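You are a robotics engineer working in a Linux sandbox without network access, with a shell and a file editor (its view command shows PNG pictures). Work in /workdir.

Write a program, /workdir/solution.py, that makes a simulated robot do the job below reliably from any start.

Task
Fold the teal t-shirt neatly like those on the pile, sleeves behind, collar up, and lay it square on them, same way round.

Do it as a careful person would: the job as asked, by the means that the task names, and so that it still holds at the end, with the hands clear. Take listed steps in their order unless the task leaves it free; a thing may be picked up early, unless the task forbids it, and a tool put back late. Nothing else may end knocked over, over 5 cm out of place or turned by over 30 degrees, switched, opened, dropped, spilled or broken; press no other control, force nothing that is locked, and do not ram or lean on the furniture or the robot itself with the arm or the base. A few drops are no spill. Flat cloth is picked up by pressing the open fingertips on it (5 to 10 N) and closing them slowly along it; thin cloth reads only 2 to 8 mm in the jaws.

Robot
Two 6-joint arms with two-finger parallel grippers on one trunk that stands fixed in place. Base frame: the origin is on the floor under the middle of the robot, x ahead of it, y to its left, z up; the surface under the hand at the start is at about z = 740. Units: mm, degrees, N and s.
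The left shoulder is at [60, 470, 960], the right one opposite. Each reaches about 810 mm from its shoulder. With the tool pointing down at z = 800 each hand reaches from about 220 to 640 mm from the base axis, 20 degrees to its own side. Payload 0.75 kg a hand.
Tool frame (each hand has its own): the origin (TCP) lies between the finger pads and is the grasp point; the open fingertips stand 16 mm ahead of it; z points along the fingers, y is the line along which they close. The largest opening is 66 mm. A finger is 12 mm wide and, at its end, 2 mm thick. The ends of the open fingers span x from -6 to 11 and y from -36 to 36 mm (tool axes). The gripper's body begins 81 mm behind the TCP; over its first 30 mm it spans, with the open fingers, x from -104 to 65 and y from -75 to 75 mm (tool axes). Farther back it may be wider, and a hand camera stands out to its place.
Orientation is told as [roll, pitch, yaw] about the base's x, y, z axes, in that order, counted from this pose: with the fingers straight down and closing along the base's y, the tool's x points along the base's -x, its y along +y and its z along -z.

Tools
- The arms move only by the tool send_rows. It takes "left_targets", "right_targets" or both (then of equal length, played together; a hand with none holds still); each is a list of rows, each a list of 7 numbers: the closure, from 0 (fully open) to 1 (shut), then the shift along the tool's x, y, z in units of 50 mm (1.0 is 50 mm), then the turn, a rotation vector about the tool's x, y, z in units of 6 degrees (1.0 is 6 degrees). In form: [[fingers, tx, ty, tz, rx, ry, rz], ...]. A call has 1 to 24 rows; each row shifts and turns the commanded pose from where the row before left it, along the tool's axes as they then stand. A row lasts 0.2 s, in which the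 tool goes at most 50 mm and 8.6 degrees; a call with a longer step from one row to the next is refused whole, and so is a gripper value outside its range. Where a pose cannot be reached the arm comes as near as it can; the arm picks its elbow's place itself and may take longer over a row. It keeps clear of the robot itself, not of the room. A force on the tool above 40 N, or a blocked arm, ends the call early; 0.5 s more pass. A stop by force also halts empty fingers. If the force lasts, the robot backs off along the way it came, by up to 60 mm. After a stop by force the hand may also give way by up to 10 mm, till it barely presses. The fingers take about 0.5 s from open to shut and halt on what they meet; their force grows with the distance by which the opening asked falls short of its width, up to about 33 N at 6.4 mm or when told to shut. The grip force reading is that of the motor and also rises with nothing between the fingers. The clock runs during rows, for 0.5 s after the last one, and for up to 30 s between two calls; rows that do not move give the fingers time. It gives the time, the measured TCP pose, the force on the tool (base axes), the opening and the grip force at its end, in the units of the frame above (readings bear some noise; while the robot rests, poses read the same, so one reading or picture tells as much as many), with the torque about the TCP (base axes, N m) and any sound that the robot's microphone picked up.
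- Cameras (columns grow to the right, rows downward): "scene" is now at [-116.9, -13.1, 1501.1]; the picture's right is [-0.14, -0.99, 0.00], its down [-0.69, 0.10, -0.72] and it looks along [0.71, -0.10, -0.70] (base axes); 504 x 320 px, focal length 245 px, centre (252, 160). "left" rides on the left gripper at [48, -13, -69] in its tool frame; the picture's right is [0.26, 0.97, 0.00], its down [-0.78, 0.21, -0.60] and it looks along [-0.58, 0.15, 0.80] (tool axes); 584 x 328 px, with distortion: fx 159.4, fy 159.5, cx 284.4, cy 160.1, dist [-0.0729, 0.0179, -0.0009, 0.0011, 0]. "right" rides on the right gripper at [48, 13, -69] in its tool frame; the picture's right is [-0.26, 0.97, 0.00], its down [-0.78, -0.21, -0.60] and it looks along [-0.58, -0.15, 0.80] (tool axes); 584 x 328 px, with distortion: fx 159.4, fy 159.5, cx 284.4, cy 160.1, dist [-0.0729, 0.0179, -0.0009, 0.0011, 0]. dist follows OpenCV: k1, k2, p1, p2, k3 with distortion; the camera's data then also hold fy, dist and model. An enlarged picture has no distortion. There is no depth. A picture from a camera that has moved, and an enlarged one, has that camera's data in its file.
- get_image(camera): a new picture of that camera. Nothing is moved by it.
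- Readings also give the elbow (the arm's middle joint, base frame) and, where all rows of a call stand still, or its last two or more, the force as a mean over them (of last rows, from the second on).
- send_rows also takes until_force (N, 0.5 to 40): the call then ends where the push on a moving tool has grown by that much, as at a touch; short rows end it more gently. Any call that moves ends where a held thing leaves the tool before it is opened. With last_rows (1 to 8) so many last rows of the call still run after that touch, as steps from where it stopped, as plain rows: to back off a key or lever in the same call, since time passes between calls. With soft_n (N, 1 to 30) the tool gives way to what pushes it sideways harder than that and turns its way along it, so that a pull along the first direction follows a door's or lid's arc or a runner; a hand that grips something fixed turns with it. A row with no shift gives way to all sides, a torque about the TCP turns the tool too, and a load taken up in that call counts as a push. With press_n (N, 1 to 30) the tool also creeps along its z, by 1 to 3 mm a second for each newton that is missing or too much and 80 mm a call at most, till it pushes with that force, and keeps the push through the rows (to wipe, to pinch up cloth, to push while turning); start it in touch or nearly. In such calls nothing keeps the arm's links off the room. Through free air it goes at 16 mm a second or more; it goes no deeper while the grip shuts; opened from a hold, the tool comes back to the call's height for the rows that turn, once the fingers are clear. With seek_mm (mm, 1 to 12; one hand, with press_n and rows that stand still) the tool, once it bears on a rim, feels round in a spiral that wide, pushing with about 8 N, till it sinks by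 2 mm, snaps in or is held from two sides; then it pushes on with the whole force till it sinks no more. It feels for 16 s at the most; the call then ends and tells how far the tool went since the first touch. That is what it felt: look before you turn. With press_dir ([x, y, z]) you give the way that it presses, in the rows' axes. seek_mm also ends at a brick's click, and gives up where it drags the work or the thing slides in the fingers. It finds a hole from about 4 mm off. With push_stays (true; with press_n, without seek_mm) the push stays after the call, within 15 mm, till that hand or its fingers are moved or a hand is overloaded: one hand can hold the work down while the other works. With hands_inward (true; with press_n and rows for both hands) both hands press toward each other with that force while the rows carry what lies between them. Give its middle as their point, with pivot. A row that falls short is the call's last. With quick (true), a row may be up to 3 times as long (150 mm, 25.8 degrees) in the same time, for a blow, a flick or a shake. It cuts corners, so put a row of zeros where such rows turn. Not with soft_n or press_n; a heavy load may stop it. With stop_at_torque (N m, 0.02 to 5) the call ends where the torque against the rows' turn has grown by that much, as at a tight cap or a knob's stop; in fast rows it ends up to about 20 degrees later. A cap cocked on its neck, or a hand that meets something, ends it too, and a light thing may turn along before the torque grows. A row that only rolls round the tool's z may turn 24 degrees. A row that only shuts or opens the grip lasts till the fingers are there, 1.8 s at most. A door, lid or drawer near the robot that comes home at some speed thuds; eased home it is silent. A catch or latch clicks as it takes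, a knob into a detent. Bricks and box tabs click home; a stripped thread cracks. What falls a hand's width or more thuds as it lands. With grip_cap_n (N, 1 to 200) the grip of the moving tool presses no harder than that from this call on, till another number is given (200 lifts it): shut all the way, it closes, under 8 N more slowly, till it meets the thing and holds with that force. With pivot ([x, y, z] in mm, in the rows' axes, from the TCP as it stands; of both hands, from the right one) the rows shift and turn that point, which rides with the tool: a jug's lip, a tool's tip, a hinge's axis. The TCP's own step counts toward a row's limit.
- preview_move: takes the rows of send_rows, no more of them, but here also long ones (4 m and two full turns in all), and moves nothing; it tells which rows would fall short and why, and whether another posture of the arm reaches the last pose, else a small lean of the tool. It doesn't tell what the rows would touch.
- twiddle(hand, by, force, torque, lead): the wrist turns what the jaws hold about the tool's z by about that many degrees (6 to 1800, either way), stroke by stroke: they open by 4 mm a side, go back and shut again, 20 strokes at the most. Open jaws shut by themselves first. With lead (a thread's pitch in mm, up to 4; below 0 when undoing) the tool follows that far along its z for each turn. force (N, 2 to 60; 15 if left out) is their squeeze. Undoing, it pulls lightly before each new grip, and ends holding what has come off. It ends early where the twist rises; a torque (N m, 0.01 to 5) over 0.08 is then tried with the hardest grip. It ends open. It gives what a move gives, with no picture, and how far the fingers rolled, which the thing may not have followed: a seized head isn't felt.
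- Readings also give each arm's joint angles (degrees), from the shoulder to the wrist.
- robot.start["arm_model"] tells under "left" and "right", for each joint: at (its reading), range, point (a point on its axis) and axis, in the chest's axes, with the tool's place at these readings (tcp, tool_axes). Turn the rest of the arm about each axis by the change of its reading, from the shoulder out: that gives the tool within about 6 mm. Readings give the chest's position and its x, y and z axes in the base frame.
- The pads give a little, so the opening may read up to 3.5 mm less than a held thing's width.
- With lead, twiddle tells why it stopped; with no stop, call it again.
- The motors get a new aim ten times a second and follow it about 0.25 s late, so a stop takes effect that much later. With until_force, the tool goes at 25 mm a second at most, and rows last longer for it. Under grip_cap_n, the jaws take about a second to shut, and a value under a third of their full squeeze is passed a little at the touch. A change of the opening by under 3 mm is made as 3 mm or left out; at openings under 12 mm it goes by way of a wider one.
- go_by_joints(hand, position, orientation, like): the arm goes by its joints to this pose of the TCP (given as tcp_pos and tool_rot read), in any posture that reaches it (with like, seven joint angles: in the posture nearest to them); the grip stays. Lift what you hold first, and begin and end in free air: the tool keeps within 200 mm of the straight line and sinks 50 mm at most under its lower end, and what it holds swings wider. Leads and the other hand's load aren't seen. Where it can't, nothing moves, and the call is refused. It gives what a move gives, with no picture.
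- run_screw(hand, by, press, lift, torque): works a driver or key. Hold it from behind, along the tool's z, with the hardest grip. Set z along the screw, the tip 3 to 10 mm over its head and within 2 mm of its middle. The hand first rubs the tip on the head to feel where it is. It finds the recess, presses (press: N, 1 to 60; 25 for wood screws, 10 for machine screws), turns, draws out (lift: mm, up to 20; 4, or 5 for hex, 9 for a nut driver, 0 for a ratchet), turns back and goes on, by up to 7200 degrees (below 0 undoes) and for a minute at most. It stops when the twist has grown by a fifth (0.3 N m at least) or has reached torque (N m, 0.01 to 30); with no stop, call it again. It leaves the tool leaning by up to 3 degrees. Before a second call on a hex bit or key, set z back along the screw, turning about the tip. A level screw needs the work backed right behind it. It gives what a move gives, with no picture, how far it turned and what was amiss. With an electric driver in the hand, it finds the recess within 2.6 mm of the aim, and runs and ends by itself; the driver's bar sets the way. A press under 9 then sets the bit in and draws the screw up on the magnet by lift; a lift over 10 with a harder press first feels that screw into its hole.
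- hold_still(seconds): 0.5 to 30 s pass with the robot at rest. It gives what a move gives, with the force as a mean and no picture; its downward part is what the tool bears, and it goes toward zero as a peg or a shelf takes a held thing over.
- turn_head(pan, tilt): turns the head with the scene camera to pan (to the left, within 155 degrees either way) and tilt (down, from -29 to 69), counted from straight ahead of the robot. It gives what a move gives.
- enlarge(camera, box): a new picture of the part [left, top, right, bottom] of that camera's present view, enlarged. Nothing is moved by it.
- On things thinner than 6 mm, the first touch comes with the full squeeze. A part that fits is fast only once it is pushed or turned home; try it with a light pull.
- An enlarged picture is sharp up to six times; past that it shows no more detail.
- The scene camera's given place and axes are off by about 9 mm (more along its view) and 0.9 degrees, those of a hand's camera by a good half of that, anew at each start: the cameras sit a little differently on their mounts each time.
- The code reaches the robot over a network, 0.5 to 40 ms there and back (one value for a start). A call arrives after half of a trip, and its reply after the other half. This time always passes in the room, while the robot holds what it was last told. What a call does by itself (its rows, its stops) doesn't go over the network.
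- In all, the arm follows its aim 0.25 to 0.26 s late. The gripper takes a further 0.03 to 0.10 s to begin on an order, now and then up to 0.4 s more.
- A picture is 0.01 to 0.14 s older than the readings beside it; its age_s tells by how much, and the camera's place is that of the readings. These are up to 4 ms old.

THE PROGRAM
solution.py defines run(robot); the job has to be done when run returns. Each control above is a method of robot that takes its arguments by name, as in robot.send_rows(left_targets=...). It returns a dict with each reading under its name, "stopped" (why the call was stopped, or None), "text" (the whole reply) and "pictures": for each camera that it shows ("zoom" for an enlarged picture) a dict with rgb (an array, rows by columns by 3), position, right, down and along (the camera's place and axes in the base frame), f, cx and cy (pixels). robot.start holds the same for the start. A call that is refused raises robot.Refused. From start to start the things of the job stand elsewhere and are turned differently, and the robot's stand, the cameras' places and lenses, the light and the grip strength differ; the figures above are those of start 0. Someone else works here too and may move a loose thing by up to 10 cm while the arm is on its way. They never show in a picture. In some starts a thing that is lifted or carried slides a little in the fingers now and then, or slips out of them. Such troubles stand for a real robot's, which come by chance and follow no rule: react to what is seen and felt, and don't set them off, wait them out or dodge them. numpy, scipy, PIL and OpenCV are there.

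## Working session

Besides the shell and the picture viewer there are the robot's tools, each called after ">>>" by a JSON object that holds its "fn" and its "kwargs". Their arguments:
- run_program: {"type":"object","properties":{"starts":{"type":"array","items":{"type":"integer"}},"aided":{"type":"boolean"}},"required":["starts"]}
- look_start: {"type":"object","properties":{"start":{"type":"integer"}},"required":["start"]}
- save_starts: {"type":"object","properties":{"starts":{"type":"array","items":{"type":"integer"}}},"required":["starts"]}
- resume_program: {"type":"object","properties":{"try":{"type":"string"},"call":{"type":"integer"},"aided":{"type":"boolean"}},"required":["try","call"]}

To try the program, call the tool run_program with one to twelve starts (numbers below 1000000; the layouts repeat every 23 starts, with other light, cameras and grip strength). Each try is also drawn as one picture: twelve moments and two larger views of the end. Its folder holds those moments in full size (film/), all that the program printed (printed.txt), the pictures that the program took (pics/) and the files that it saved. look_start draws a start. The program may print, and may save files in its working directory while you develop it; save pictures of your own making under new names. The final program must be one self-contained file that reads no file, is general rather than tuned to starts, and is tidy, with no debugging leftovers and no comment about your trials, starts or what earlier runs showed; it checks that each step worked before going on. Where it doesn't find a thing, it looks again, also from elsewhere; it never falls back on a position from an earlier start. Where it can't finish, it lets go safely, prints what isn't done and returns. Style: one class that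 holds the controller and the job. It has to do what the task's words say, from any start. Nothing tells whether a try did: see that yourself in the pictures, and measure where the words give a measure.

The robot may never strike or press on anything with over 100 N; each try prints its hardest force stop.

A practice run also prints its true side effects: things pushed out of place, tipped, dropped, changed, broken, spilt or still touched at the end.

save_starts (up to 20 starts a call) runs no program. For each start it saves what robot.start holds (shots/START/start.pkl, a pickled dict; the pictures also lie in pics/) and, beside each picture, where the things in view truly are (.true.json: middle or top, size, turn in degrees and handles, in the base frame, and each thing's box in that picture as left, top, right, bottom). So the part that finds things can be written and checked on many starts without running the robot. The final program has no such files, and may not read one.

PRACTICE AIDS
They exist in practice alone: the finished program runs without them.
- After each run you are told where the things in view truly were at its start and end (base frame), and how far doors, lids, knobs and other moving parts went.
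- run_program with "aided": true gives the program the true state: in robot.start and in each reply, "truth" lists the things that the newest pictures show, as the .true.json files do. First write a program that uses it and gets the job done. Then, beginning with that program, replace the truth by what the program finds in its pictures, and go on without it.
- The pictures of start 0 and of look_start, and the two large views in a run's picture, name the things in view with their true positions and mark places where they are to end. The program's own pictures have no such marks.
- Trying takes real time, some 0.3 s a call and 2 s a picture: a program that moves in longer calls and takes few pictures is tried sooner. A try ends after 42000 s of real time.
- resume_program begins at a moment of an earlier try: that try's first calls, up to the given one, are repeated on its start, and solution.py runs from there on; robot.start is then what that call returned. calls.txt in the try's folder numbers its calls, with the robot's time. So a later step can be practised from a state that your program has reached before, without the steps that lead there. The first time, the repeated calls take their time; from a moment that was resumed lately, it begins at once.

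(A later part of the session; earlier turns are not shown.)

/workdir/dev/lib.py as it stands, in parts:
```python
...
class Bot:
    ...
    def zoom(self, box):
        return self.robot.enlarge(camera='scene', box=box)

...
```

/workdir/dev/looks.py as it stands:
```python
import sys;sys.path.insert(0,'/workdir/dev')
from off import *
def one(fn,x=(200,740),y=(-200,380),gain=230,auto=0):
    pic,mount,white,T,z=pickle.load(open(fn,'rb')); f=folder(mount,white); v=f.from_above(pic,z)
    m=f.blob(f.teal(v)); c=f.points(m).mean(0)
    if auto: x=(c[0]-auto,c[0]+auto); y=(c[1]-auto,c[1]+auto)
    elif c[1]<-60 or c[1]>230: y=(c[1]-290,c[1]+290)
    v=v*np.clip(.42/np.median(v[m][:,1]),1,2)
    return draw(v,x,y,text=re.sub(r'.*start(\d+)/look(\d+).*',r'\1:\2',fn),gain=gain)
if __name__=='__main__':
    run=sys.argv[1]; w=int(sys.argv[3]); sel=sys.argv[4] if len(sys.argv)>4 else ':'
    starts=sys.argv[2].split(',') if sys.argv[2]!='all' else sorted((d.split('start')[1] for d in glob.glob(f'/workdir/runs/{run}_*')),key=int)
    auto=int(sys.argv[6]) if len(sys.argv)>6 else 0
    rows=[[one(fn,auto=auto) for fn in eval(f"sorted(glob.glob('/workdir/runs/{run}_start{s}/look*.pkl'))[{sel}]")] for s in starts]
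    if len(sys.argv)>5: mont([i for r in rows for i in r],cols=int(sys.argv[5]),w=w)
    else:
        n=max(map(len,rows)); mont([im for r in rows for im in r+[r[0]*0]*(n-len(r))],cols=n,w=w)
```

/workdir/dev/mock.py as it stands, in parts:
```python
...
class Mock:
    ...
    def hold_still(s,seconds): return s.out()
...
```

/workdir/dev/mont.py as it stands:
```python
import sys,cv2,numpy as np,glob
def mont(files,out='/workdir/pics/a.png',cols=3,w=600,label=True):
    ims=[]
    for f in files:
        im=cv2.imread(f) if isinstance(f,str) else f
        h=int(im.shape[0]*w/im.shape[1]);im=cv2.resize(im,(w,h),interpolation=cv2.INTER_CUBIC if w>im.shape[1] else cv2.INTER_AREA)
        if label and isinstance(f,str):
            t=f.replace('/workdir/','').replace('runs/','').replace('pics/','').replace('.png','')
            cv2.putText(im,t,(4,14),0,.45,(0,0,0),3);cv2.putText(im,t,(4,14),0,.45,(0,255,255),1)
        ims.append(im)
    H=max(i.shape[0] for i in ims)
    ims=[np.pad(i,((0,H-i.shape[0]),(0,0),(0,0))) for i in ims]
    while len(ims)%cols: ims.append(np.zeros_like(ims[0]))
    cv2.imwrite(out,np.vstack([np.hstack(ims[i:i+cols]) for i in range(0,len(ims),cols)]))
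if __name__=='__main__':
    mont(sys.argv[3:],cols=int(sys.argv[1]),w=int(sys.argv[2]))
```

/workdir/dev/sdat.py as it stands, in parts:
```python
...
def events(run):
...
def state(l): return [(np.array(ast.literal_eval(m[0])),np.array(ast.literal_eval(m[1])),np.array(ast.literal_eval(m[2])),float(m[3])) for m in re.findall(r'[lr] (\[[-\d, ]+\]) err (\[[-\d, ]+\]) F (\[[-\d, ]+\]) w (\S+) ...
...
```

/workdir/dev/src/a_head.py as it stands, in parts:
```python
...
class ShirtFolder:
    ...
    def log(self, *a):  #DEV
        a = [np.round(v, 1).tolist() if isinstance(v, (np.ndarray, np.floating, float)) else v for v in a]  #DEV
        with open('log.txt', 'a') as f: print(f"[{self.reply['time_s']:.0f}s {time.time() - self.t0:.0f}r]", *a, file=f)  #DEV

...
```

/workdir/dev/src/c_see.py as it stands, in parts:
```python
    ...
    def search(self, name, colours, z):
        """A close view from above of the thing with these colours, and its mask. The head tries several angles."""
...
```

View /workdir/pics/a.png

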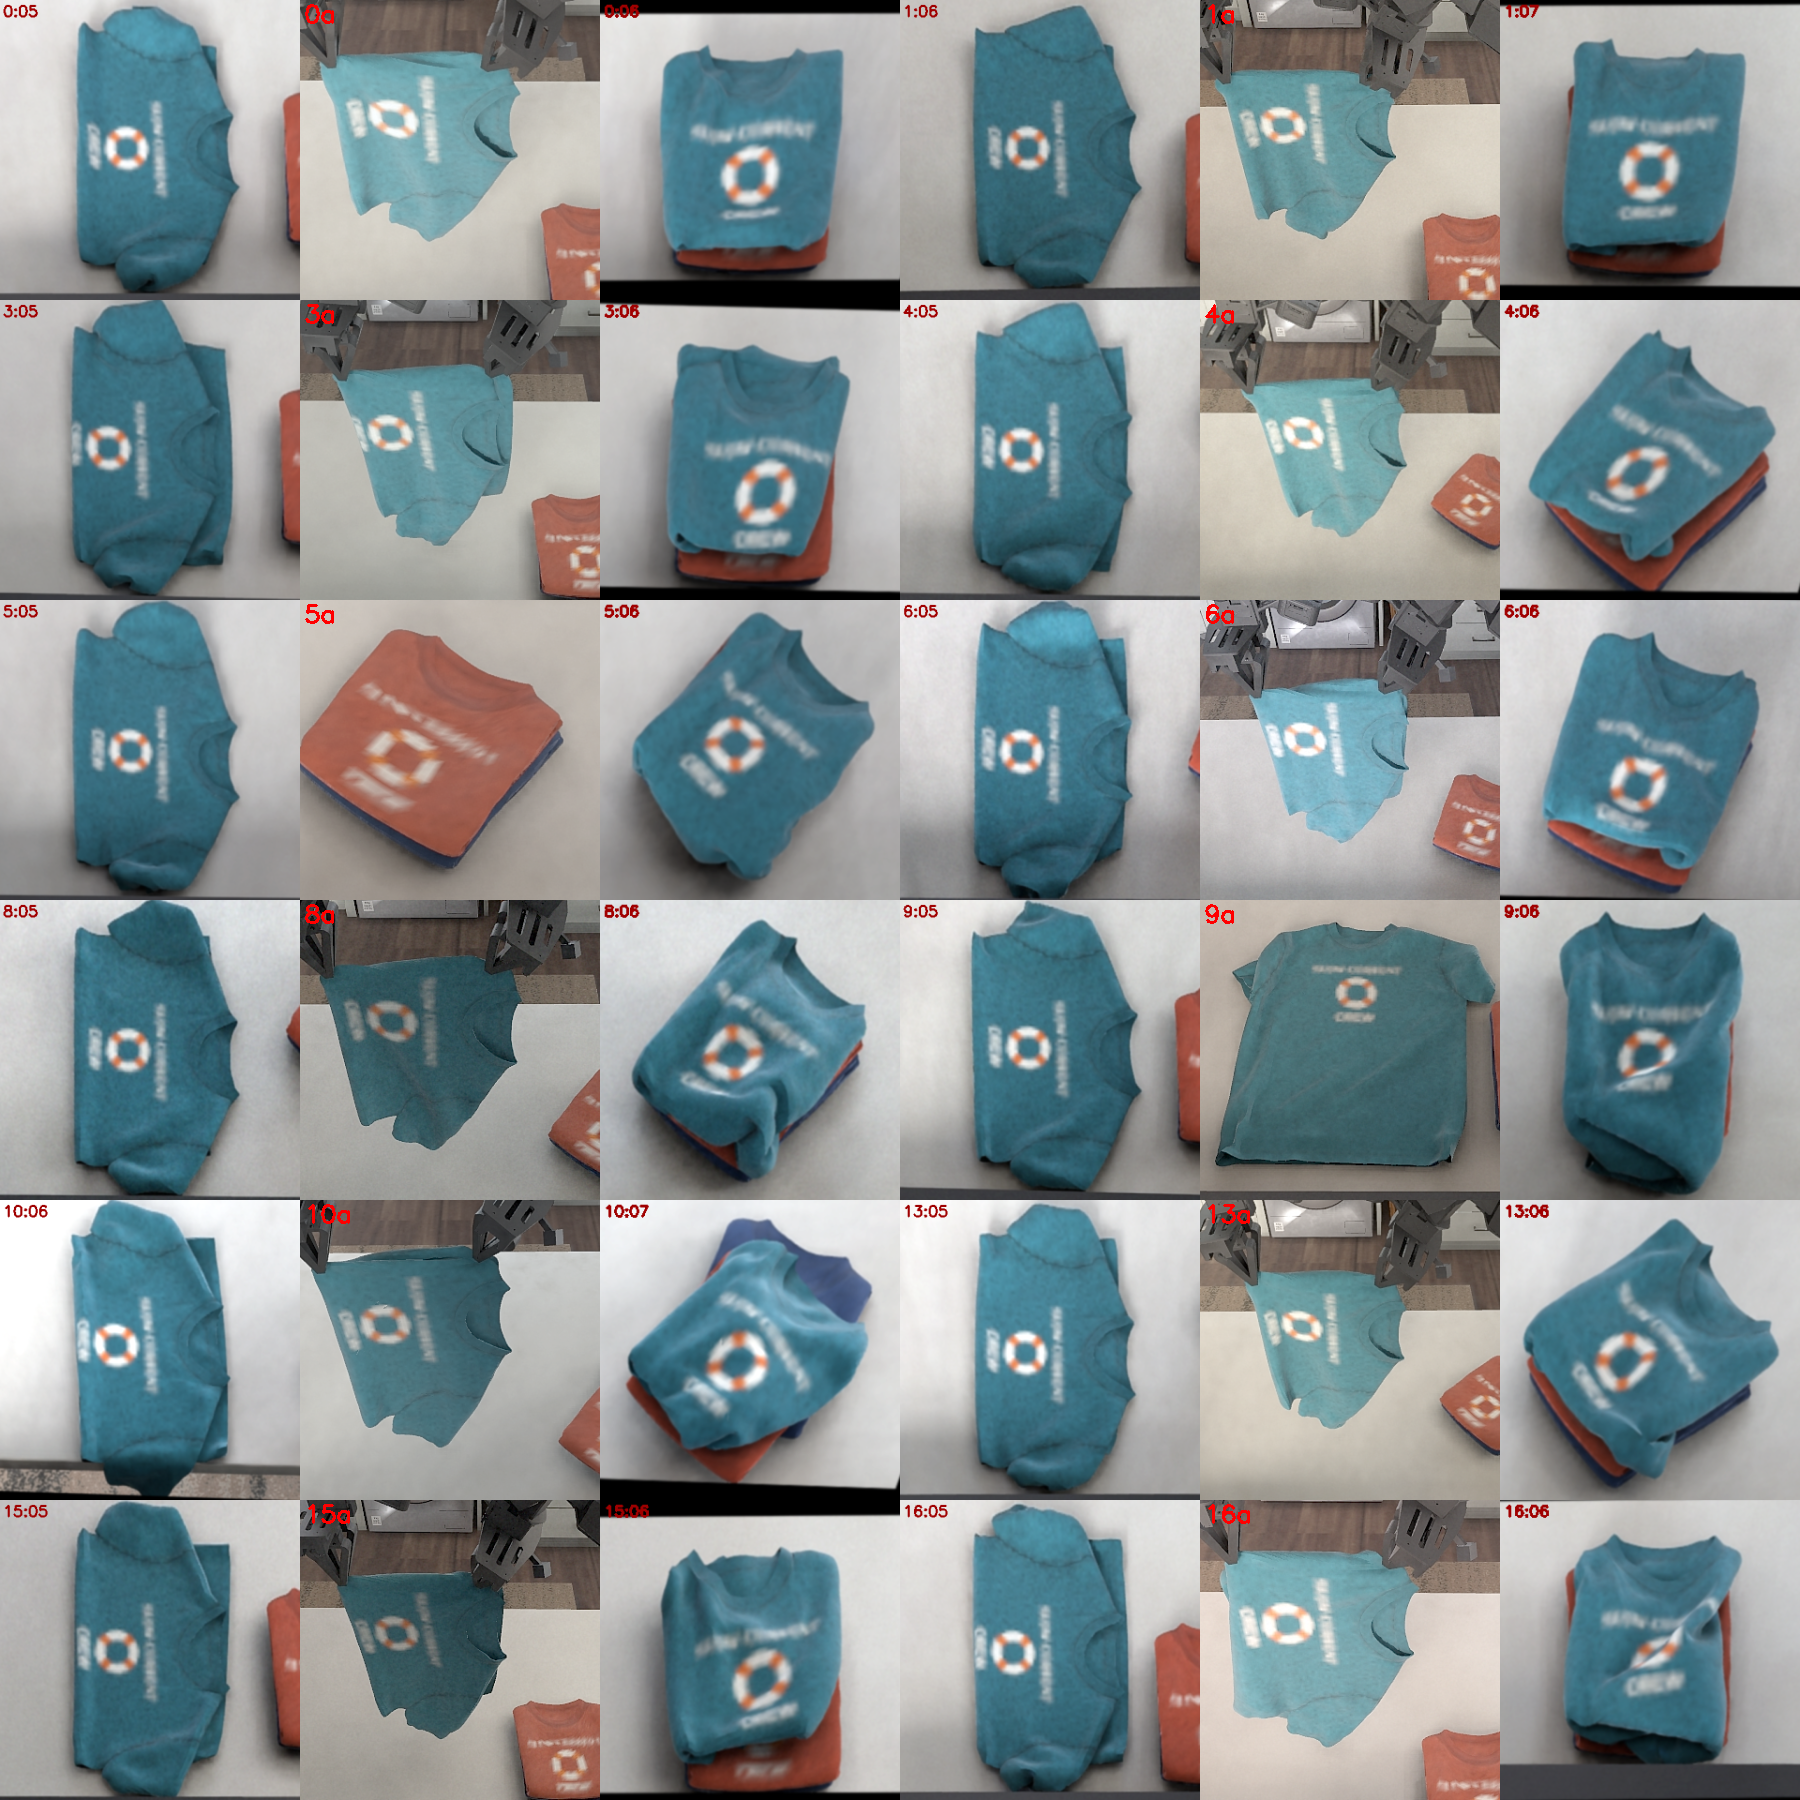

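```bash
cd /workdir; ls runs | cut -c1-3 | uniq -c | tr '\n' ' '; wc -l dev/e*.py; cat dev/e9.py dev/e11.py | cut -c1-200 | head -120
```

```text
      1 002       1 003       1 004       4 005      10 006       1 007       1 008       4 009       9 010       1 011       1 012       1 013       1 014       1 015       1 016       1 017      12 018      12 019       1 020       1 021       1 022       1 023       1 024      12 025      12 026      12 027    21 dev/e1.py
   12 dev/e10.py
   14 dev/e11.py
   24 dev/e2.py
   34 dev/e3.py
   20 dev/e4.py
   44 dev/e5.py
   45 dev/e6.py
    8 dev/e7.py
   29 dev/e8.py
   20 dev/e9.py
  271 total
def run(robot):
    b=Bot(robot)
    for h in HANDS: b.cmd[h]=(np.array(PARK[h][0],float),PARK[h][1]); b.grip[h]=.45
    def at(h,xy,al,z=0):
        p=np.array([*xy,TABLE+16+z]); a=azim(h,p); lean=b.lean_to(h,p,a,a,45)[0]; R=tool(al-(30 if h=='left' else 0),lean,a)
        return np.array([*xy,TABLE+z])-16*R[:,2],R
    def pts(c,al,w=150):
        d=w*np.array([np.cos(np.radians(al)),np.sin(np.radians(al))]); return {'left':c+d,'right':c-d}
    c0=np.array([425,160.]); c1=np.array([440,70.])
    P=pts(c0,90)
    b.go({h:(*at(h,P[h],90,120),.3) for h in HANDS},{h:at(h,P[h],90,40) for h in HANDS},step=48)
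    b.go({**{h:at(h,P[h],90,7) for h in HANDS},'n':3}); b.say('near')
    b.go({**{h:at(h,P[h],90,4) for h in HANDS},'n':3},press_n=2); b.say('pressed')
    legs=[]
    for t in np.linspace(0,1,17)[1:]:
        P=pts(c0+(c1-c0)*t,90-90*t,150+6*t); legs.append({h:at(h,P[h],90-90*t,4) for h in HANDS})
    b.go(*legs,press_n=2); b.say('slid')
    for h in HANDS: b.cmd[h]=b.pose(h)
    b.go({h:(b.cmd[h][0]+[0,0,60],None) for h in HANDS})
    b.park(); b.table_shot()
def run(robot):
    b=Bot(robot)
    for h in HANDS: b.cmd[h]=(np.array(PARK[h][0],float),PARK[h][1]); b.grip[h]=.45
    slide(b,{'right':((342,-359),0)},(342,-359),(360,-235),0,z=41,press=4,open_=0); b.park(['right'])
    r=b.shot(); P=[t for t in r['truth'] if 'red' in t['name']][0]; log([(t['name'][:10], t['centre'], t.get('yaw')) for t in r.get('truth', [])])
    c=np.array(P['centre'][:2]); psi=P['yaw']+90; u=vec(psi)
    slide(b,{'left':((425,310),60),'right':((425,10),90)},(425,160),(430,90),-90)
    b.pinch({'left':((432,170),-90),'right':((432,13),90)},.2,least=24)
    b.carry((None,None,860,None,None),(None,None,1045,None,None)); b.say('hang')
    K=lambda s,z:(*(c+s*u),z,90+psi,None)
    b.carry(K(125,1045))
    b.carry(K(105,1002),K(-55,842),K(-98,815),step=30); b.say('laid')
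    b.release(HANDS); b.park(); wide_shot(b)
    slide(b,{'right':(c,0)},c,c+[0,-50],0,z=56,press=2,open_=0); b.park(['right']); wide_shot(b); b.say('end')
```

```bash
cd /workdir; for r in 011 012 013 014 015 016 017; do ls runs/${r}_*/pics | tr '\n' ' '; echo; done | cut -c1-300; cat dev/e7.py dev/e10.py | cut -c1-220; python3 - <<'E'
import sys,glob;sys.path.insert(0,'dev')
from mont import mont
fs=[]
for r in ('011','012','013','014','015','016','017'):
    fs+=sorted(glob.glob(f'runs/{r}_*/pics/*zoom.png'))[-2:]
for r in ('018','019'):
    for d in sorted(glob.glob(f'runs/{r}_*'))[:5]: fs+=sorted(glob.glob(d+'/pics/*zoom.png'))[-1:]
mont(fs,cols=5,w=340)
E
```

```text
067_zoom.json 067_zoom.png 076_zoom.json 076_zoom.png 085_scene.json 085_scene.png 086_zoom.json 086_zoom.png 
068_zoom.json 068_zoom.png 077_left.json 077_left.png 078_right.json 078_right.png 089_left.json 089_left.png 090_right.json 090_right.png 102_left.json 102_left.png 103_right.json 103_right.png 111_scene.json 111_scene.png 112_zoom.json 112_zoom.png 
068_zoom.json 068_zoom.png 080_scene.json 080_scene.png 081_zoom.json 081_zoom.png 
068_zoom.json 068_zoom.png 080_scene.json 080_scene.png 081_zoom.json 081_zoom.png 
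068_zoom.json 068_zoom.png 084_scene.json 084_scene.png 085_zoom.json 085_zoom.png 088_scene.json 088_scene.png 089_zoom.json 089_zoom.png 097_scene.json 097_scene.png 098_zoom.json 098_zoom.png 
068_zoom.json 068_zoom.png 083_zoom.json 083_zoom.png 087_scene.json 087_scene.png 088_zoom.json 088_zoom.png 092_scene.json 092_scene.png 093_zoom.json 093_zoom.png 096_scene.json 096_scene.png 097_zoom.json 097_zoom.png 105_scene.json 105_scene.png 106_zoom.json 106_zoom.png 
068_zoom.json 068_zoom.png 077_scene.json 077_scene.png 101_scene.json 101_scene.png 102_zoom.json 102_zoom.png 112_scene.json 112_scene.png 113_zoom.json 113_zoom.png 
def run(robot):
    b=Bot(robot)
    for h in HANDS: b.cmd[h]=(np.array(PARK[h][0],float),PARK[h][1]); b.grip[h]=.45
    b.pinch({'left':((503,165),0),'right':((330,165),75)},.3)
    b.carry((None,150,860,None,None),(None,150,1000,None,None)); b.say('hang')
    b.r=robot.turn_head(pan=15,tilt=45); b.zoom([150,50,350,220])
    b.carry((None,130,965,None,None),(None,-20,800,None,None),(None,-70,775,None,None)); b.say('laid')
    b.release(HANDS); b.park(); b.table_shot(); b.say('end')
def run(robot):
    b=Bot(robot)
    for h in HANDS: b.cmd[h]=(np.array(PARK[h][0],float),PARK[h][1]); b.grip[h]=.45
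    slide(b,{'left':((425,310),60),'right':((425,10),90)},(425,160),(430,55),-90)
    b.pinch({'left':((432,135),-90),'right':((432,-22),90)},.2,least=24)
    b.carry((None,None,860,None,None),(None,None,1030,None,None)); b.say('hang')
    b.r=robot.turn_head(pan=10,tilt=45); b.zoom([170,70,334,200])
    b.carry((470,None,1000,None,None),(450,None,960,None,None),(300,None,800,None,None),(260,None,775,None,None),step=30); b.say('laid'); b.table_shot()
    b.carry((330,None,860,None,None),(430,None,1040,None,None))
    b.carry((470,-215,1040,110,None),(478,-235,1015,112,None)); b.say('above'); wide_shot(b)
    b.carry((455,-248,985,110,None),(300,-325,835,98,None),(250,-340,812,90,None),step=30); b.say('laid'); wide_shot(b)
    b.release(HANDS); b.park(); wide_shot(b); b.say('end')
```

View /workdir/pics/a.png

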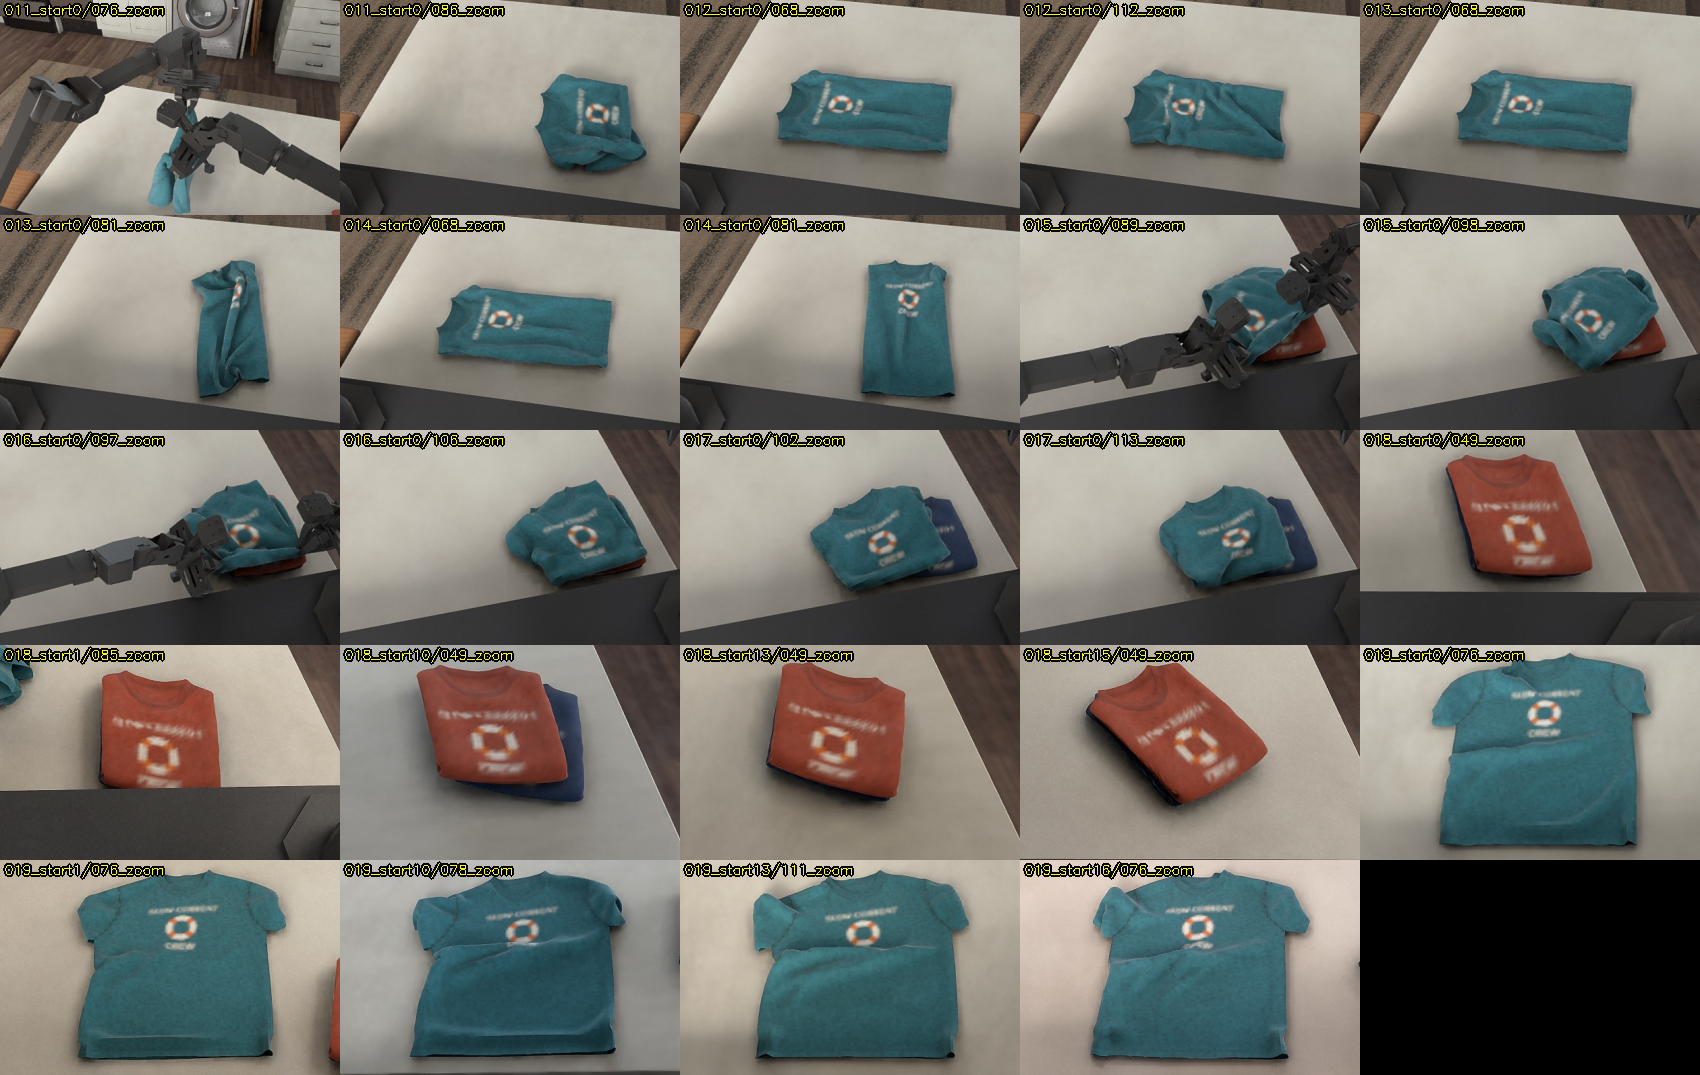

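```bash
cd /workdir; grep -n -B2 -A1 'out of reach' runs/027_start0/log.txt | cut -c1-260; grep -h 'out of reach' runs/027_start13/log.txt | cut -c1-200 | head -3; grep -B2 'out of reach' runs/027_start13/log.txt | sed -n 5,7p | cut -c1-200; python3 - <<'E'
import re,ast,glob,numpy as np
way=lambda a:np.array([np.cos(np.radians(a)),np.sin(np.radians(a))])
for d in sorted(glob.glob('runs/027_*'),key=lambda d:int(d.split('start')[1])):
    L=open(d+'/log.txt').read().split('\n'); push=None; last=None
    for l in L:
        if re.search(r'\] (pile|packet) ',l):
            T=re.findall(r'\{.*?\}',l); rel=None
            if len(T)==2:
                r,b=map(ast.literal_eval,T); a=r['yaw']+90
                rel=np.r_[(np.array(r['centre'][:2])-b['centre'][:2])@np.array([way(a),way(a+90)]).T,r['yaw']-b['yaw']].round().astype(int).tolist()
            m=re.search(r'(pile|packet) (\[.*?\]) (\S+)',l)
            if push: print(d[14:],m[1],push,'z',z,'got',np.round(ast.literal_eval(m[2])).astype(int).tolist(),round(float(m[3])),'rel',last,rel)
            last=rel or last; push=None
        m=re.search(r'\] push (\[.*?\]) (\[.*?\]) (\S+) (\S+) (\[.*?\]) (\S+)',l)
        if m:
            c=np.array(ast.literal_eval(m[1])); v=c-[60,-470]; push=(round(np.linalg.norm(v)),round((float(m[3])-np.degrees(np.arctan2(v[1],v[0]))+180)%360-180),'len',round(np.linalg.norm(c-ast.literal_eval(m[2]))),'to',np.round(ast.literal_eval(m[5])).astype(int).tolist(),round(float(m[6]))); push=' '.join(map(str,push)); z=[]
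        if push and re.search(r'\] (near|pressed|pushed)',l): z.append(ast.literal_eval(re.search(r'\| r (\[.*?\])',l)[1])[2]-740)
E
```

```text
48-[98s 1209r] carried | l [565, -111, 1009] err [-3, -1, -26] F [-6, 3, 0] w 3.1 g 31 | r [268, -109, 1012] err [0, 1, -11] F [3, 3, 1] w 2.9 g 30
49-[102s 1253r] carried | l [572, 194, 760] err [3, 0, -18] F [0, -1, 1] w 2.9 g 31 | r [271, 195, 759] err [3, 0, -4] F [-1, -3, 1] w 2.9 g 30
50:[106s 1285r] STOP  ['left hand out of reach, approached as far as the arm can: row 5 (row 5: joint 6 at its end (1 is at the shoulder); short by 13.0 mm and 4.0 degrees)']
51-[111s 1289r] look 4 area 75445 print 4980 {'centre': [421.0, 115.0, 748.0], 'corners': [[585.0, 206.0, 754.0], [261.0, 208.0, 757.0], [243.0, 45.0, 757.0], [568.0, 15.0, 742.0]], 'top_z': 773.0, 'own_corners': [[568.0, 15.0, 742.0], [259.0, 34.0, 745.0], [2
[104s 1254r] STOP  ['left hand out of reach, approached as far as the arm can: row 5 (row 5: joint 6 at its end (1 is at the shoulder); short by 11.0 mm and 4.0 degrees)']
[404s 4789r] STOP  ['left hand out of reach, approached as far as the arm can: row 6 (row 6: joint 6 at its end (1 is at the shoulder); short by 17.0 mm and 7.0 degrees)']
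[706s 7465r] STOP  ['left hand out of reach, approached as far as the arm can: row 7 (row 7: joint 6 at its end (1 is at the shoulder); short by 15.0 mm and 6.0 degrees)']
[396s 4682r] carried | l [664, 203, 1168] err [-6, -3, -15] F [-4, 0, -1] w 3.9 g 21 | r [663, -30, 1164] err [-7, 4, -27] F [-5, -2, -1] w 3.9 g 21
[400s 4752r] carried | l [283, 202, 757] err [4, -3, -9] F [0, 0, 1] w 3.9 g 21 | r [277, -34, 751] err [-2, -1, -25] F [2, 4, -1] w 3.9 g 20
[404s 4789r] STOP  ['left hand out of reach, approached as far as the arm can: row 6 (row 6: joint 6 at its end (1 is at the shoulder); short by 17.0 mm and 7.0 degrees)']
0 pile 249 84 len 156 to [367, -209] -23 z [6, 3, 9] got [369, -222] -20 rel [-11, 8, 2] None
0 pile 322 40 len 15 to [377, -198] -20 z [6, 3, 8] got [374, -210] -15 rel [-11, 8, 2] None
0 pile 337 45 len 15 to [380, -186] -15 z [6, 3, 8] got [377, -200] -11 rel [-11, 8, 2] None
0 pile 350 48 len 15 to [382, -176] -11 z [5, 3, 8] got [380, -189] -6 rel [-11, 8, 2] None
0 pile 364 52 len 15 to [383, -165] -6 z [4, 3, 8] got [383, -178] -2 rel [-11, 8, 2] None
0 pile 378 56 len 15 to [384, -153] -2 z [3, 2, 8] got [384, -166] 1 rel [-11, 8, 2] None
0 packet 521 -139 len 182 to [351, -355] -3 z [5, 5, 12] got [369, -340] -6 rel [-11, 3, 1] [-12, 7, 3]
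0 packet 450 157 len 27 to [335, -350] 0 z [2, 2, 2] got [320, -335] -3 rel [-12, 7, 3] [-11, 5, 2]
1 pile 261 53 len 71 to [345, -197] -16 z [8, 6, 11] got [344, -205] -10 rel None None
1 pile 321 47 len 15 to [348, -180] -10 z [7, 6, 14] got [347, -188] -3 rel None None
1 pile 341 54 len 15 to [348, -164] -2 z [6, 6, 19] got [346, -176] -1 rel None None
1 packet 498 -143 len 96 to [328, -274] -13 z [3, 3, 5] got [336, -271] -14 rel [-11, 9, 2] None
3 pile 359 92 len 126 to [387, -151] -1 z [3, 2, 4] got [396, -164] 0 rel None None
4 pile 335 54 len 124 to [505, -215] -43 z [4, 4, 10] got [505, -234] -41 rel None None
4 packet 579 -164 len 106 to [450, -317] -21 z [4, 4, 7] got [434, -310] -21 rel None None
5 pile 253 94 len 205 to [406, -228] -34 z [8, 2, 8] got [413, -262] -42 rel [-11, 9, 3] None
5 pile 326 28 len 35 to [439, -226] -38 z [7, 4, 12] got [435, -244] -40 rel [-11, 9, 3] None
5 pile 516 -166 len 211 to [350, -406] 1 z [1, 1, 9] got [374, -393] 10 rel [-11, 9, 3] [-11, 1, 3]
5 pile 434 179 len 25 to [345, -400] 4 z [3, 3, 3] got [329, -399] 1 rel [-11, 1, 3] [-7, 7, 2]
6 pile 375 110 len 232 to [452, -183] -23 z [4, 3, 10] got [455, -197] -23 rel [-12, 4, 2] None
6 packet 540 -155 len 221 to [441, -388] 20 z [5, 5, 16] got [446, -355] 32 rel [-7, 1, 2] [-9, 6, 2]
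6 packet 451 -91 len 19 to [458, -385] 24 z [3, 3, 3] got [448, -360] 28 rel [-9, 6, 2] [-11, 3, 2]
6 packet 400 -93 len 5 to [459, -380] 25 z [4, 3, 3] got [448, -360] 28 rel [-11, 3, 2] [-11, 3, 2]
6 packet 400 -93 len 5 to [459, -379] 25 z [3, 3, 6] got [448, -360] 28 rel [-11, 3, 2] [-11, 3, 2]
6 packet 400 -93 len 5 to [459, -379] 25 z [5, 3, 3] got [447, -360] 28 rel [-11, 3, 2] [-11, 3, 2]
6 packet 400 -93 len 5 to [459, -379] 25 z [3, 3, 7] got [448, -360] 28 rel [-11, 3, 2] [-11, 3, 2]
8 pile 315 78 len 194 to [490, -214] -40 z [4, 2, 7] got [492, -240] -40 rel [-11, 12, 3] None
8 pile 541 123 len 20 to [469, -221] -40 z [2, 2, 3] got [460, -216] -39 rel [-11, 12, 3] None
8 packet 586 -161 len 195 to [417, -383] -10 z [5, 5, 17] got [391, -379] -5 rel [15, 46, -3] [10, 4, 2]
8 packet 436 -124 len 16 to [414, -381] -8 z [6, 6, 6] got [386, -387] -4 rel [10, 4, 2] [10, 7, 2]
9 pile 344 73 len 81 to [369, -149] 2 z [5, -2, -2] got [378, -159] 0 rel None None
9 pile 375 58 len 15 to [377, -153] 0 z [6, -2, 4] got [380, -167] -3 rel [-10, 7, 3] None
10 pile 581 156 len 142 to [422, -250] -42 z [6, 6, 15] got [418, -249] -42 rel None None
10 packet 372 -82 len 142 to [526, -328] -16 z [4, 2, 5] got [531, -333] -28 rel None None
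10 packet 471 60 len 19 to [537, -304] -22 z [3, 3, 10] got [536, -320] -26 rel None None
13 pile 321 54 len 144 to [514, -247] -54 z [6, 3, 7] got [518, -275] -54 rel [-7, 3, 2] None
13 pile 538 115 len 30 to [494, -243] -53 z [3, 3, 1] got [491, -240] -51 rel [-7, 3, 2] None
13 pile 572 -174 len 133 to [426, -347] -29 z [1, 1, 5] got [412, -344] -28 rel [-7, 3, 2] [-4, -1, 2]
13 pile 322 -65 len 25 to [441, -362] -29 z [5, 4, 9] got [428, -353] -27 rel [-4, -1, 2] [-1, -2, 2]
15 pile 385 107 len 164 to [384, -144] 1 z [5, 5, 10] got [390, -153] 4 rel None None
15 pile 374 66 len 37 to [389, -140] 3 z [6, 5, 6] got [391, -153] 2 rel [-13, 3, 2] None
15 packet 499 -134 len 146 to [423, -287] 31 z [1, 1, 5] got [430, -272] 34 rel [-10, 0, 8] None
16 pile 349 110 len 189 to [348, -158] 0 z [6, 5, 10] got [338, -165] 13 rel [-9, 10, 2] None
16 pile 318 60 len 44 to [340, -119] 2 z [7, 6, 10] got [336, -129] 1 rel [-9, 10, 2] None
16 packet 495 -148 len 216 to [394, -329] 31 z [3, 2, 9] got [407, -306] 30 rel [-11, 4, 2] None
16 packet 495 -168 len 17 to [384, -325] 34 z [3, 2, 1] got [378, -326] 31 rel [-11, 4, 2] [-7, 5, 2]
```

```bash
cd /workdir; python3 - <<'E'
import sys;sys.path.insert(0,'/workdir/dev')
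from sdat import *
for run in ('026','027'):
  for e in events(run):
    pin=[l for l in e.L if '] pinch ' in l][0]; r=ast.literal_eval(re.findall(r'\[[-\d., ]+\]',pin)[-1])
    P=state([l for l in e.L if '] pressed' in l][-1])[1]; Q=state([l for l in e.L if '] pinched' in l][-1])[1]; E=state([l for l in e.L if '] eased' in l][-1])[1]
    fit=[l for l in e.L if '] fit' in l]
    end=[ast.literal_eval(re.search(r'fit (\[.*?\])',l)[1])[3] for l in fit][:1]
    print(run,e.tag,np.round(r).astype(int).tolist(),'z',P[0][2],Q[0][2],'F',P[2][2],Q[2][2],'skid',(Q[0]-P[0])[:2].tolist(),'w',E[3],end)
E
cp solution.py /tmp/keep.py; cat > solution.py <<'E'
import time
def run(robot):
    t=time.time(); robot.hold_still(seconds=8); print('clock',t,time.time())
E
```

```text
026 0a [518, 44, 74, 39] z 745 745 F 10 8 skid [-3, 6] w 4.2 [-81.8]
026 1a [515, 42, 75, 39] z 754 754 F 12 10 skid [-1, 0] w 6.8 [-86.7]
026 2a [520, 47, 74, 42] z 749 749 F 10 11 skid [-5, 5] w 4.2 [-85.4]
026 6a [519, 43, 73, 39] z 745 746 F 9 10 skid [-6, 6] w 6.2 [-84.3]
026 7a [515, 41, 75, 39] z 744 745 F 11 8 skid [-2, 5] w 6.2 [-80.7]
026 9a [516, 32, 76, 36] z 735 736 F 5 7 skid [-3, 7] w 3.8 [-91.0]
026 13a [517, 38, 74, 36] z 746 747 F 10 9 skid [-1, 5] w 8.5 [-89.7]
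026 14a [525, 37, 71, 39] z 754 755 F 5 7 skid [-2, 6] w 5.0 [-88.5]
026 15a [527, 48, 69, 42] z 752 752 F 11 10 skid [-4, 3] w 6.7 [-84.6]
027 0a [517, 44, 75, 39] z 745 745 F 8 7 skid [-6, 2] w 4.8 [-83.5]
027 1a [509, 34, 84, 39] z 754 754 F 11 10 skid [-6, -3] w 5.9 [-91.3]
027 3a [529, 38, 68, 39] z 745 745 F 8 7 skid [-6, 1] w 3.9 [-93.0]
027 4a [521, 43, 74, 42] z 746 746 F 10 9 skid [-7, 1] w 6.2 [-84.1]
027 5a [509, 35, 75, 33] z 741 741 F 8 8 skid [-3, -2] w 4.0 [-91.5]
027 5b [514, 38, 76, 36] z 742 741 F 8 8 skid [-5, 1] w 3.8 [-89.7]
027 5c [510, 43, 76, 36] z 743 742 F 7 8 skid [-2, -2] w 4.0 [-89.3]
027 6a [519, 45, 74, 42] z 746 747 F 8 8 skid [-8, 1] w 5.1 [-83.9]
027 8a [513, 30, 75, 33] z 743 743 F 8 8 skid [-5, 2] w 4.5 [-92.6]
027 8b [516, 43, 76, 42] z 743 743 F 8 9 skid [-4, 0] w 4.8 [-89.8]
027 8c [513, 36, 76, 36] z 743 743 F 8 9 skid [-5, 1] w 4.5 [-91.1]
027 8d [506, 35, 82, 36] z 742 742 F 8 8 skid [-2, 0] w 4.8 [-94.5]
027 9a [512, 36, 76, 36] z 735 736 F 7 6 skid [-5, 3] w 3.2 [-94.1]
027 9b [527, 43, 66, 39] z 738 739 F 7 6 skid [-6, 2] w 4.2 [-93.8]
027 9c [508, 60, 68, 39] z 739 738 F 6 8 skid [-4, -2] w 4.8 [-83.1]
027 10a [531, 44, 70, 42] z 746 744 F 9 8 skid [-2, -4] w 2.9 [-79.3]
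027 10b [531, 40, 69, 39] z 747 744 F 8 8 skid [-3, -4] w 2.8 [-86.8]
027 10c [532, 49, 63, 42] z 749 746 F 9 7 skid [-3, -4] w 3.1 [-81.3]
027 10d [540, 43, 62, 42] z 748 746 F 7 8 skid [-4, -3] w 2.9 [-85.1]
027 13a [514, 42, 74, 36] z 747 747 F 11 10 skid [-6, 0] w 6.9 [-83.7]
027 15a [518, 41, 74, 39] z 751 752 F 9 10 skid [-7, 0] w 4.1 [-84.7]
027 15b [523, 53, 64, 39] z 751 752 F 8 9 skid [-7, 0] w 3.5 [-79.0]
027 15c [525, 46, 68, 39] z 751 752 F 10 9 skid [-8, 0] w 4.1 [-81.3]
027 15d [525, 46, 69, 39] z 752 752 F 10 10 skid [-5, -2] w 6.7 [-85.0]
027 16a [520, 48, 68, 39] z 755 754 F 11 10 skid [-9, -1] w 2.5 [-83.6]
027 16b [525, 49, 69, 42] z 756 755 F 11 10 skid [-9, -3] w 3.8 [-76.5]
```

>>> {"fn": "run_program", "kwargs": {"starts": [0], "aided": true}}

```text
start 0: the program ran to its end; ended at 9 s after 1 calls; force stops 0; side effects: none; picture: runs/028_start0/film.png
truly, at the start (base frame, mm): teal crew t-shirt middle [446.0, 159.0, 768.0], its own corners (two of the hem, then the upper outer ends) [[381.0, 168.0, 742.0], [421.0, 85.0, 742.0], [455.0, 63.0, 741.0], [391.0, 234.0, 741.0]], the middle of its top edge [547.0, 152.0, 742.0], 21% lying open; folded red crew t-shirt middle [342.0, -359.0, 771.0], turned -90.0 degrees; folded blue crew t-shirt middle [353.0, -367.0, 750.0], turned -92.0 degrees
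truly, at the end (base frame, mm): teal crew t-shirt middle [446.0, 159.0, 768.0], its own corners (two of the hem, then the upper outer ends) [[381.0, 168.0, 742.0], [421.0, 85.0, 742.0], [455.0, 63.0, 741.0], [391.0, 234.0, 741.0]], the middle of its top edge [547.0, 152.0, 742.0], 21% lying open; folded red crew t-shirt middle [342.0, -359.0, 771.0], turned -90.0 degrees; folded blue crew t-shirt middle [353.0, -367.0, 750.0], turned -92.0 degrees
clock 1798826441.3001182 1798826449.0147512
```

>>> {"fn": "run_program", "kwargs": {"starts": [1], "aided": true}}

```text
start 1: the program ran to its end; ended at 9 s after 1 calls; force stops 0; side effects: none; picture: runs/029_start1/film.png
truly, at the start (base frame, mm): teal crew t-shirt middle [426.0, 18.0, 768.0], its own corners (two of the hem, then the upper outer ends) [[361.0, 27.0, 742.0], [400.0, -55.0, 742.0], [434.0, -78.0, 741.0], [371.0, 94.0, 741.0]], the middle of its top edge [527.0, 10.0, 742.0], 20% lying open; folded red crew t-shirt middle [323.0, -269.0, 771.0], turned -105.0 degrees; folded blue crew t-shirt middle [330.0, -280.0, 750.0], turned -108.0 degrees
truly, at the end (base frame, mm): teal crew t-shirt middle [426.0, 18.0, 768.0], its own corners (two of the hem, then the upper outer ends) [[361.0, 27.0, 742.0], [400.0, -55.0, 742.0], [434.0, -78.0, 741.0], [371.0, 94.0, 741.0]], the middle of its top edge [527.0, 10.0, 742.0], 20% lying open; folded red crew t-shirt middle [323.0, -269.0, 771.0], turned -105.0 degrees; folded blue crew t-shirt middle [330.0, -280.0, 750.0], turned -108.0 degrees
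clock 1798826481.8060036 1798826489.0239615
```

```bash
cd /workdir; cp /tmp/keep.py solution.py; cat runs/02[89]_*/printed.txt; ls -la --time-style=full-iso runs/02[89]_*/printed.txt
```

```text
clock 1798826441.3001182 1798826449.0147512
clock 1798826481.8060036 1798826489.0239615
-rw-r--r-- 1 agent agent 44 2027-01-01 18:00:49.012895380 +0000 runs/028_start0/printed.txt
-rw-r--r-- 1 agent agent 44 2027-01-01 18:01:29.022033907 +0000 runs/029_start1/printed.txt
```

```bash
cd /workdir; python3 - <<'E'
import sys;sys.path.insert(0,'/workdir/dev')
from sdat import *
way=lambda a:np.array([np.cos(np.radians(a)),np.sin(np.radians(a))])
out=[]
for d in sorted(glob.glob('runs/027_*'),key=lambda d:int(d.split('start')[1])):
    push=None
    for l in open(d+'/log.txt'):
        m=re.search(r'\] push (\[.*?\]) (\[.*?\]) (\S+) (\S+) (\[.*?\]) (\S+)',l)
        if m: push=m
        if push and '] pushed' in l: st=state(l)[1]
        m=re.search(r'\] (pile|packet) (\[.*?\]) (\S+)',l)
        if m and push:
            h=float(push[4]); got=np.array(ast.literal_eval(m[2])); 
            out.append(f"{d[14:]}{m[1][1]} h{h:.0f} lag{-st[1][:2]@way(h):.0f} short{(ast.literal_eval(push[5])-got)@way(h):.0f}"); push=None
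print('; '.join(out))
E
grep -B4 -A2 'passed its limit' runs/027_start16/log.txt | cut -c1-190
```

```text
0i h67 lag7 short12; 0i h70 lag8 short13; 0i h75 lag8 short14; 0i h79 lag7 short14; 0i h84 lag6 short13; 0i h88 lag7 short13; 0a h267 lag2 short16; 0a h180 lag-2 short-15; 1i h74 lag5 short8; 1i h80 lag6 short8; 1i h88 lag9 short12; 1a h257 lag0 short5; 3i h89 lag7 short13; 4i h47 lag12 short14; 4a h249 lag-7 short1; 5i h56 lag8 short24; 5i h52 lag9 short17; 5i h271 lag0 short13; 5i h184 lag-4 short-16; 6i h67 lag5 short12; 6a h290 lag5 short29; 6a h294 lag6 short27; 6a h295 lag7 short23; 6a h295 lag3 short23; 6a h295 lag8 short22; 6a h295 lag4 short22; 8i h50 lag10 short19; 8i h140 lag8 short-9; 8a h260 lag6 short-1; 8a h262 lag3 short-9; 9i h92 lag7 short10; 9i h90 lag7 short14; 10i h138 lag-1 short-3; 10a h-16 lag5 short-6; 10a h68 lag9 short15; 13i h36 lag10 short13; 13i h127 lag3 short-5; 13i h241 lag-8 short-4; 13i h-29 lag5 short16; 15i h91 lag5 short9; 15i h93 lag6 short13; 15a h301 lag4 short9; 16i h90 lag5 short7; 16i h92 lag8 short10; 16a h301 lag4 short13; 16a h214 lag-3 short-5
[321s 3684r] fit [528.3, 348.6, 74.9, -262.3] mean 24.399999618530273 [55, 33, 9, -16, -16, -15, -10, 4, 7, 5, 5] [-15, -32, -24, -18, -10, -4, 3, 11, 19, 27, 38] [63, 44, 37, 43, 50, 49, 48
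[321s 3686r] pile [335.4, -129.2] 1.2 [221.3, 179.4] None None
[321s 3687r] shake tips {'right': array([361.92797771, 162.14013101]), 'left': array([585.        , 483.84325558])} 2
[321s 3687r] pinch [375.0, 164.0, 54.0, 42.0] [600.0, 474.0, 54.0, 0.0]
[328s 3707r] STOP stopped in row 3 (right hand): the force on the tool passed its limit at 40 N (the readings are from after the []
[328s 3707r] near | l [595, 474, 740] err [0, 0, 0] F [1, 0, 2] w 46.3 g 0 | r [374, 166, 750] err [0, 0, 0] F [1, 2, 3] w 45.9 g 0
[329s 3723r] pressed | l [597, 474, 740] err [2, -1, 2] F [-3, 0, 6] w 45.8 g 0 | r [375, 170, 750] err [2, 4, 2] F [-5, -8, 5] w 46.1 g 0
```

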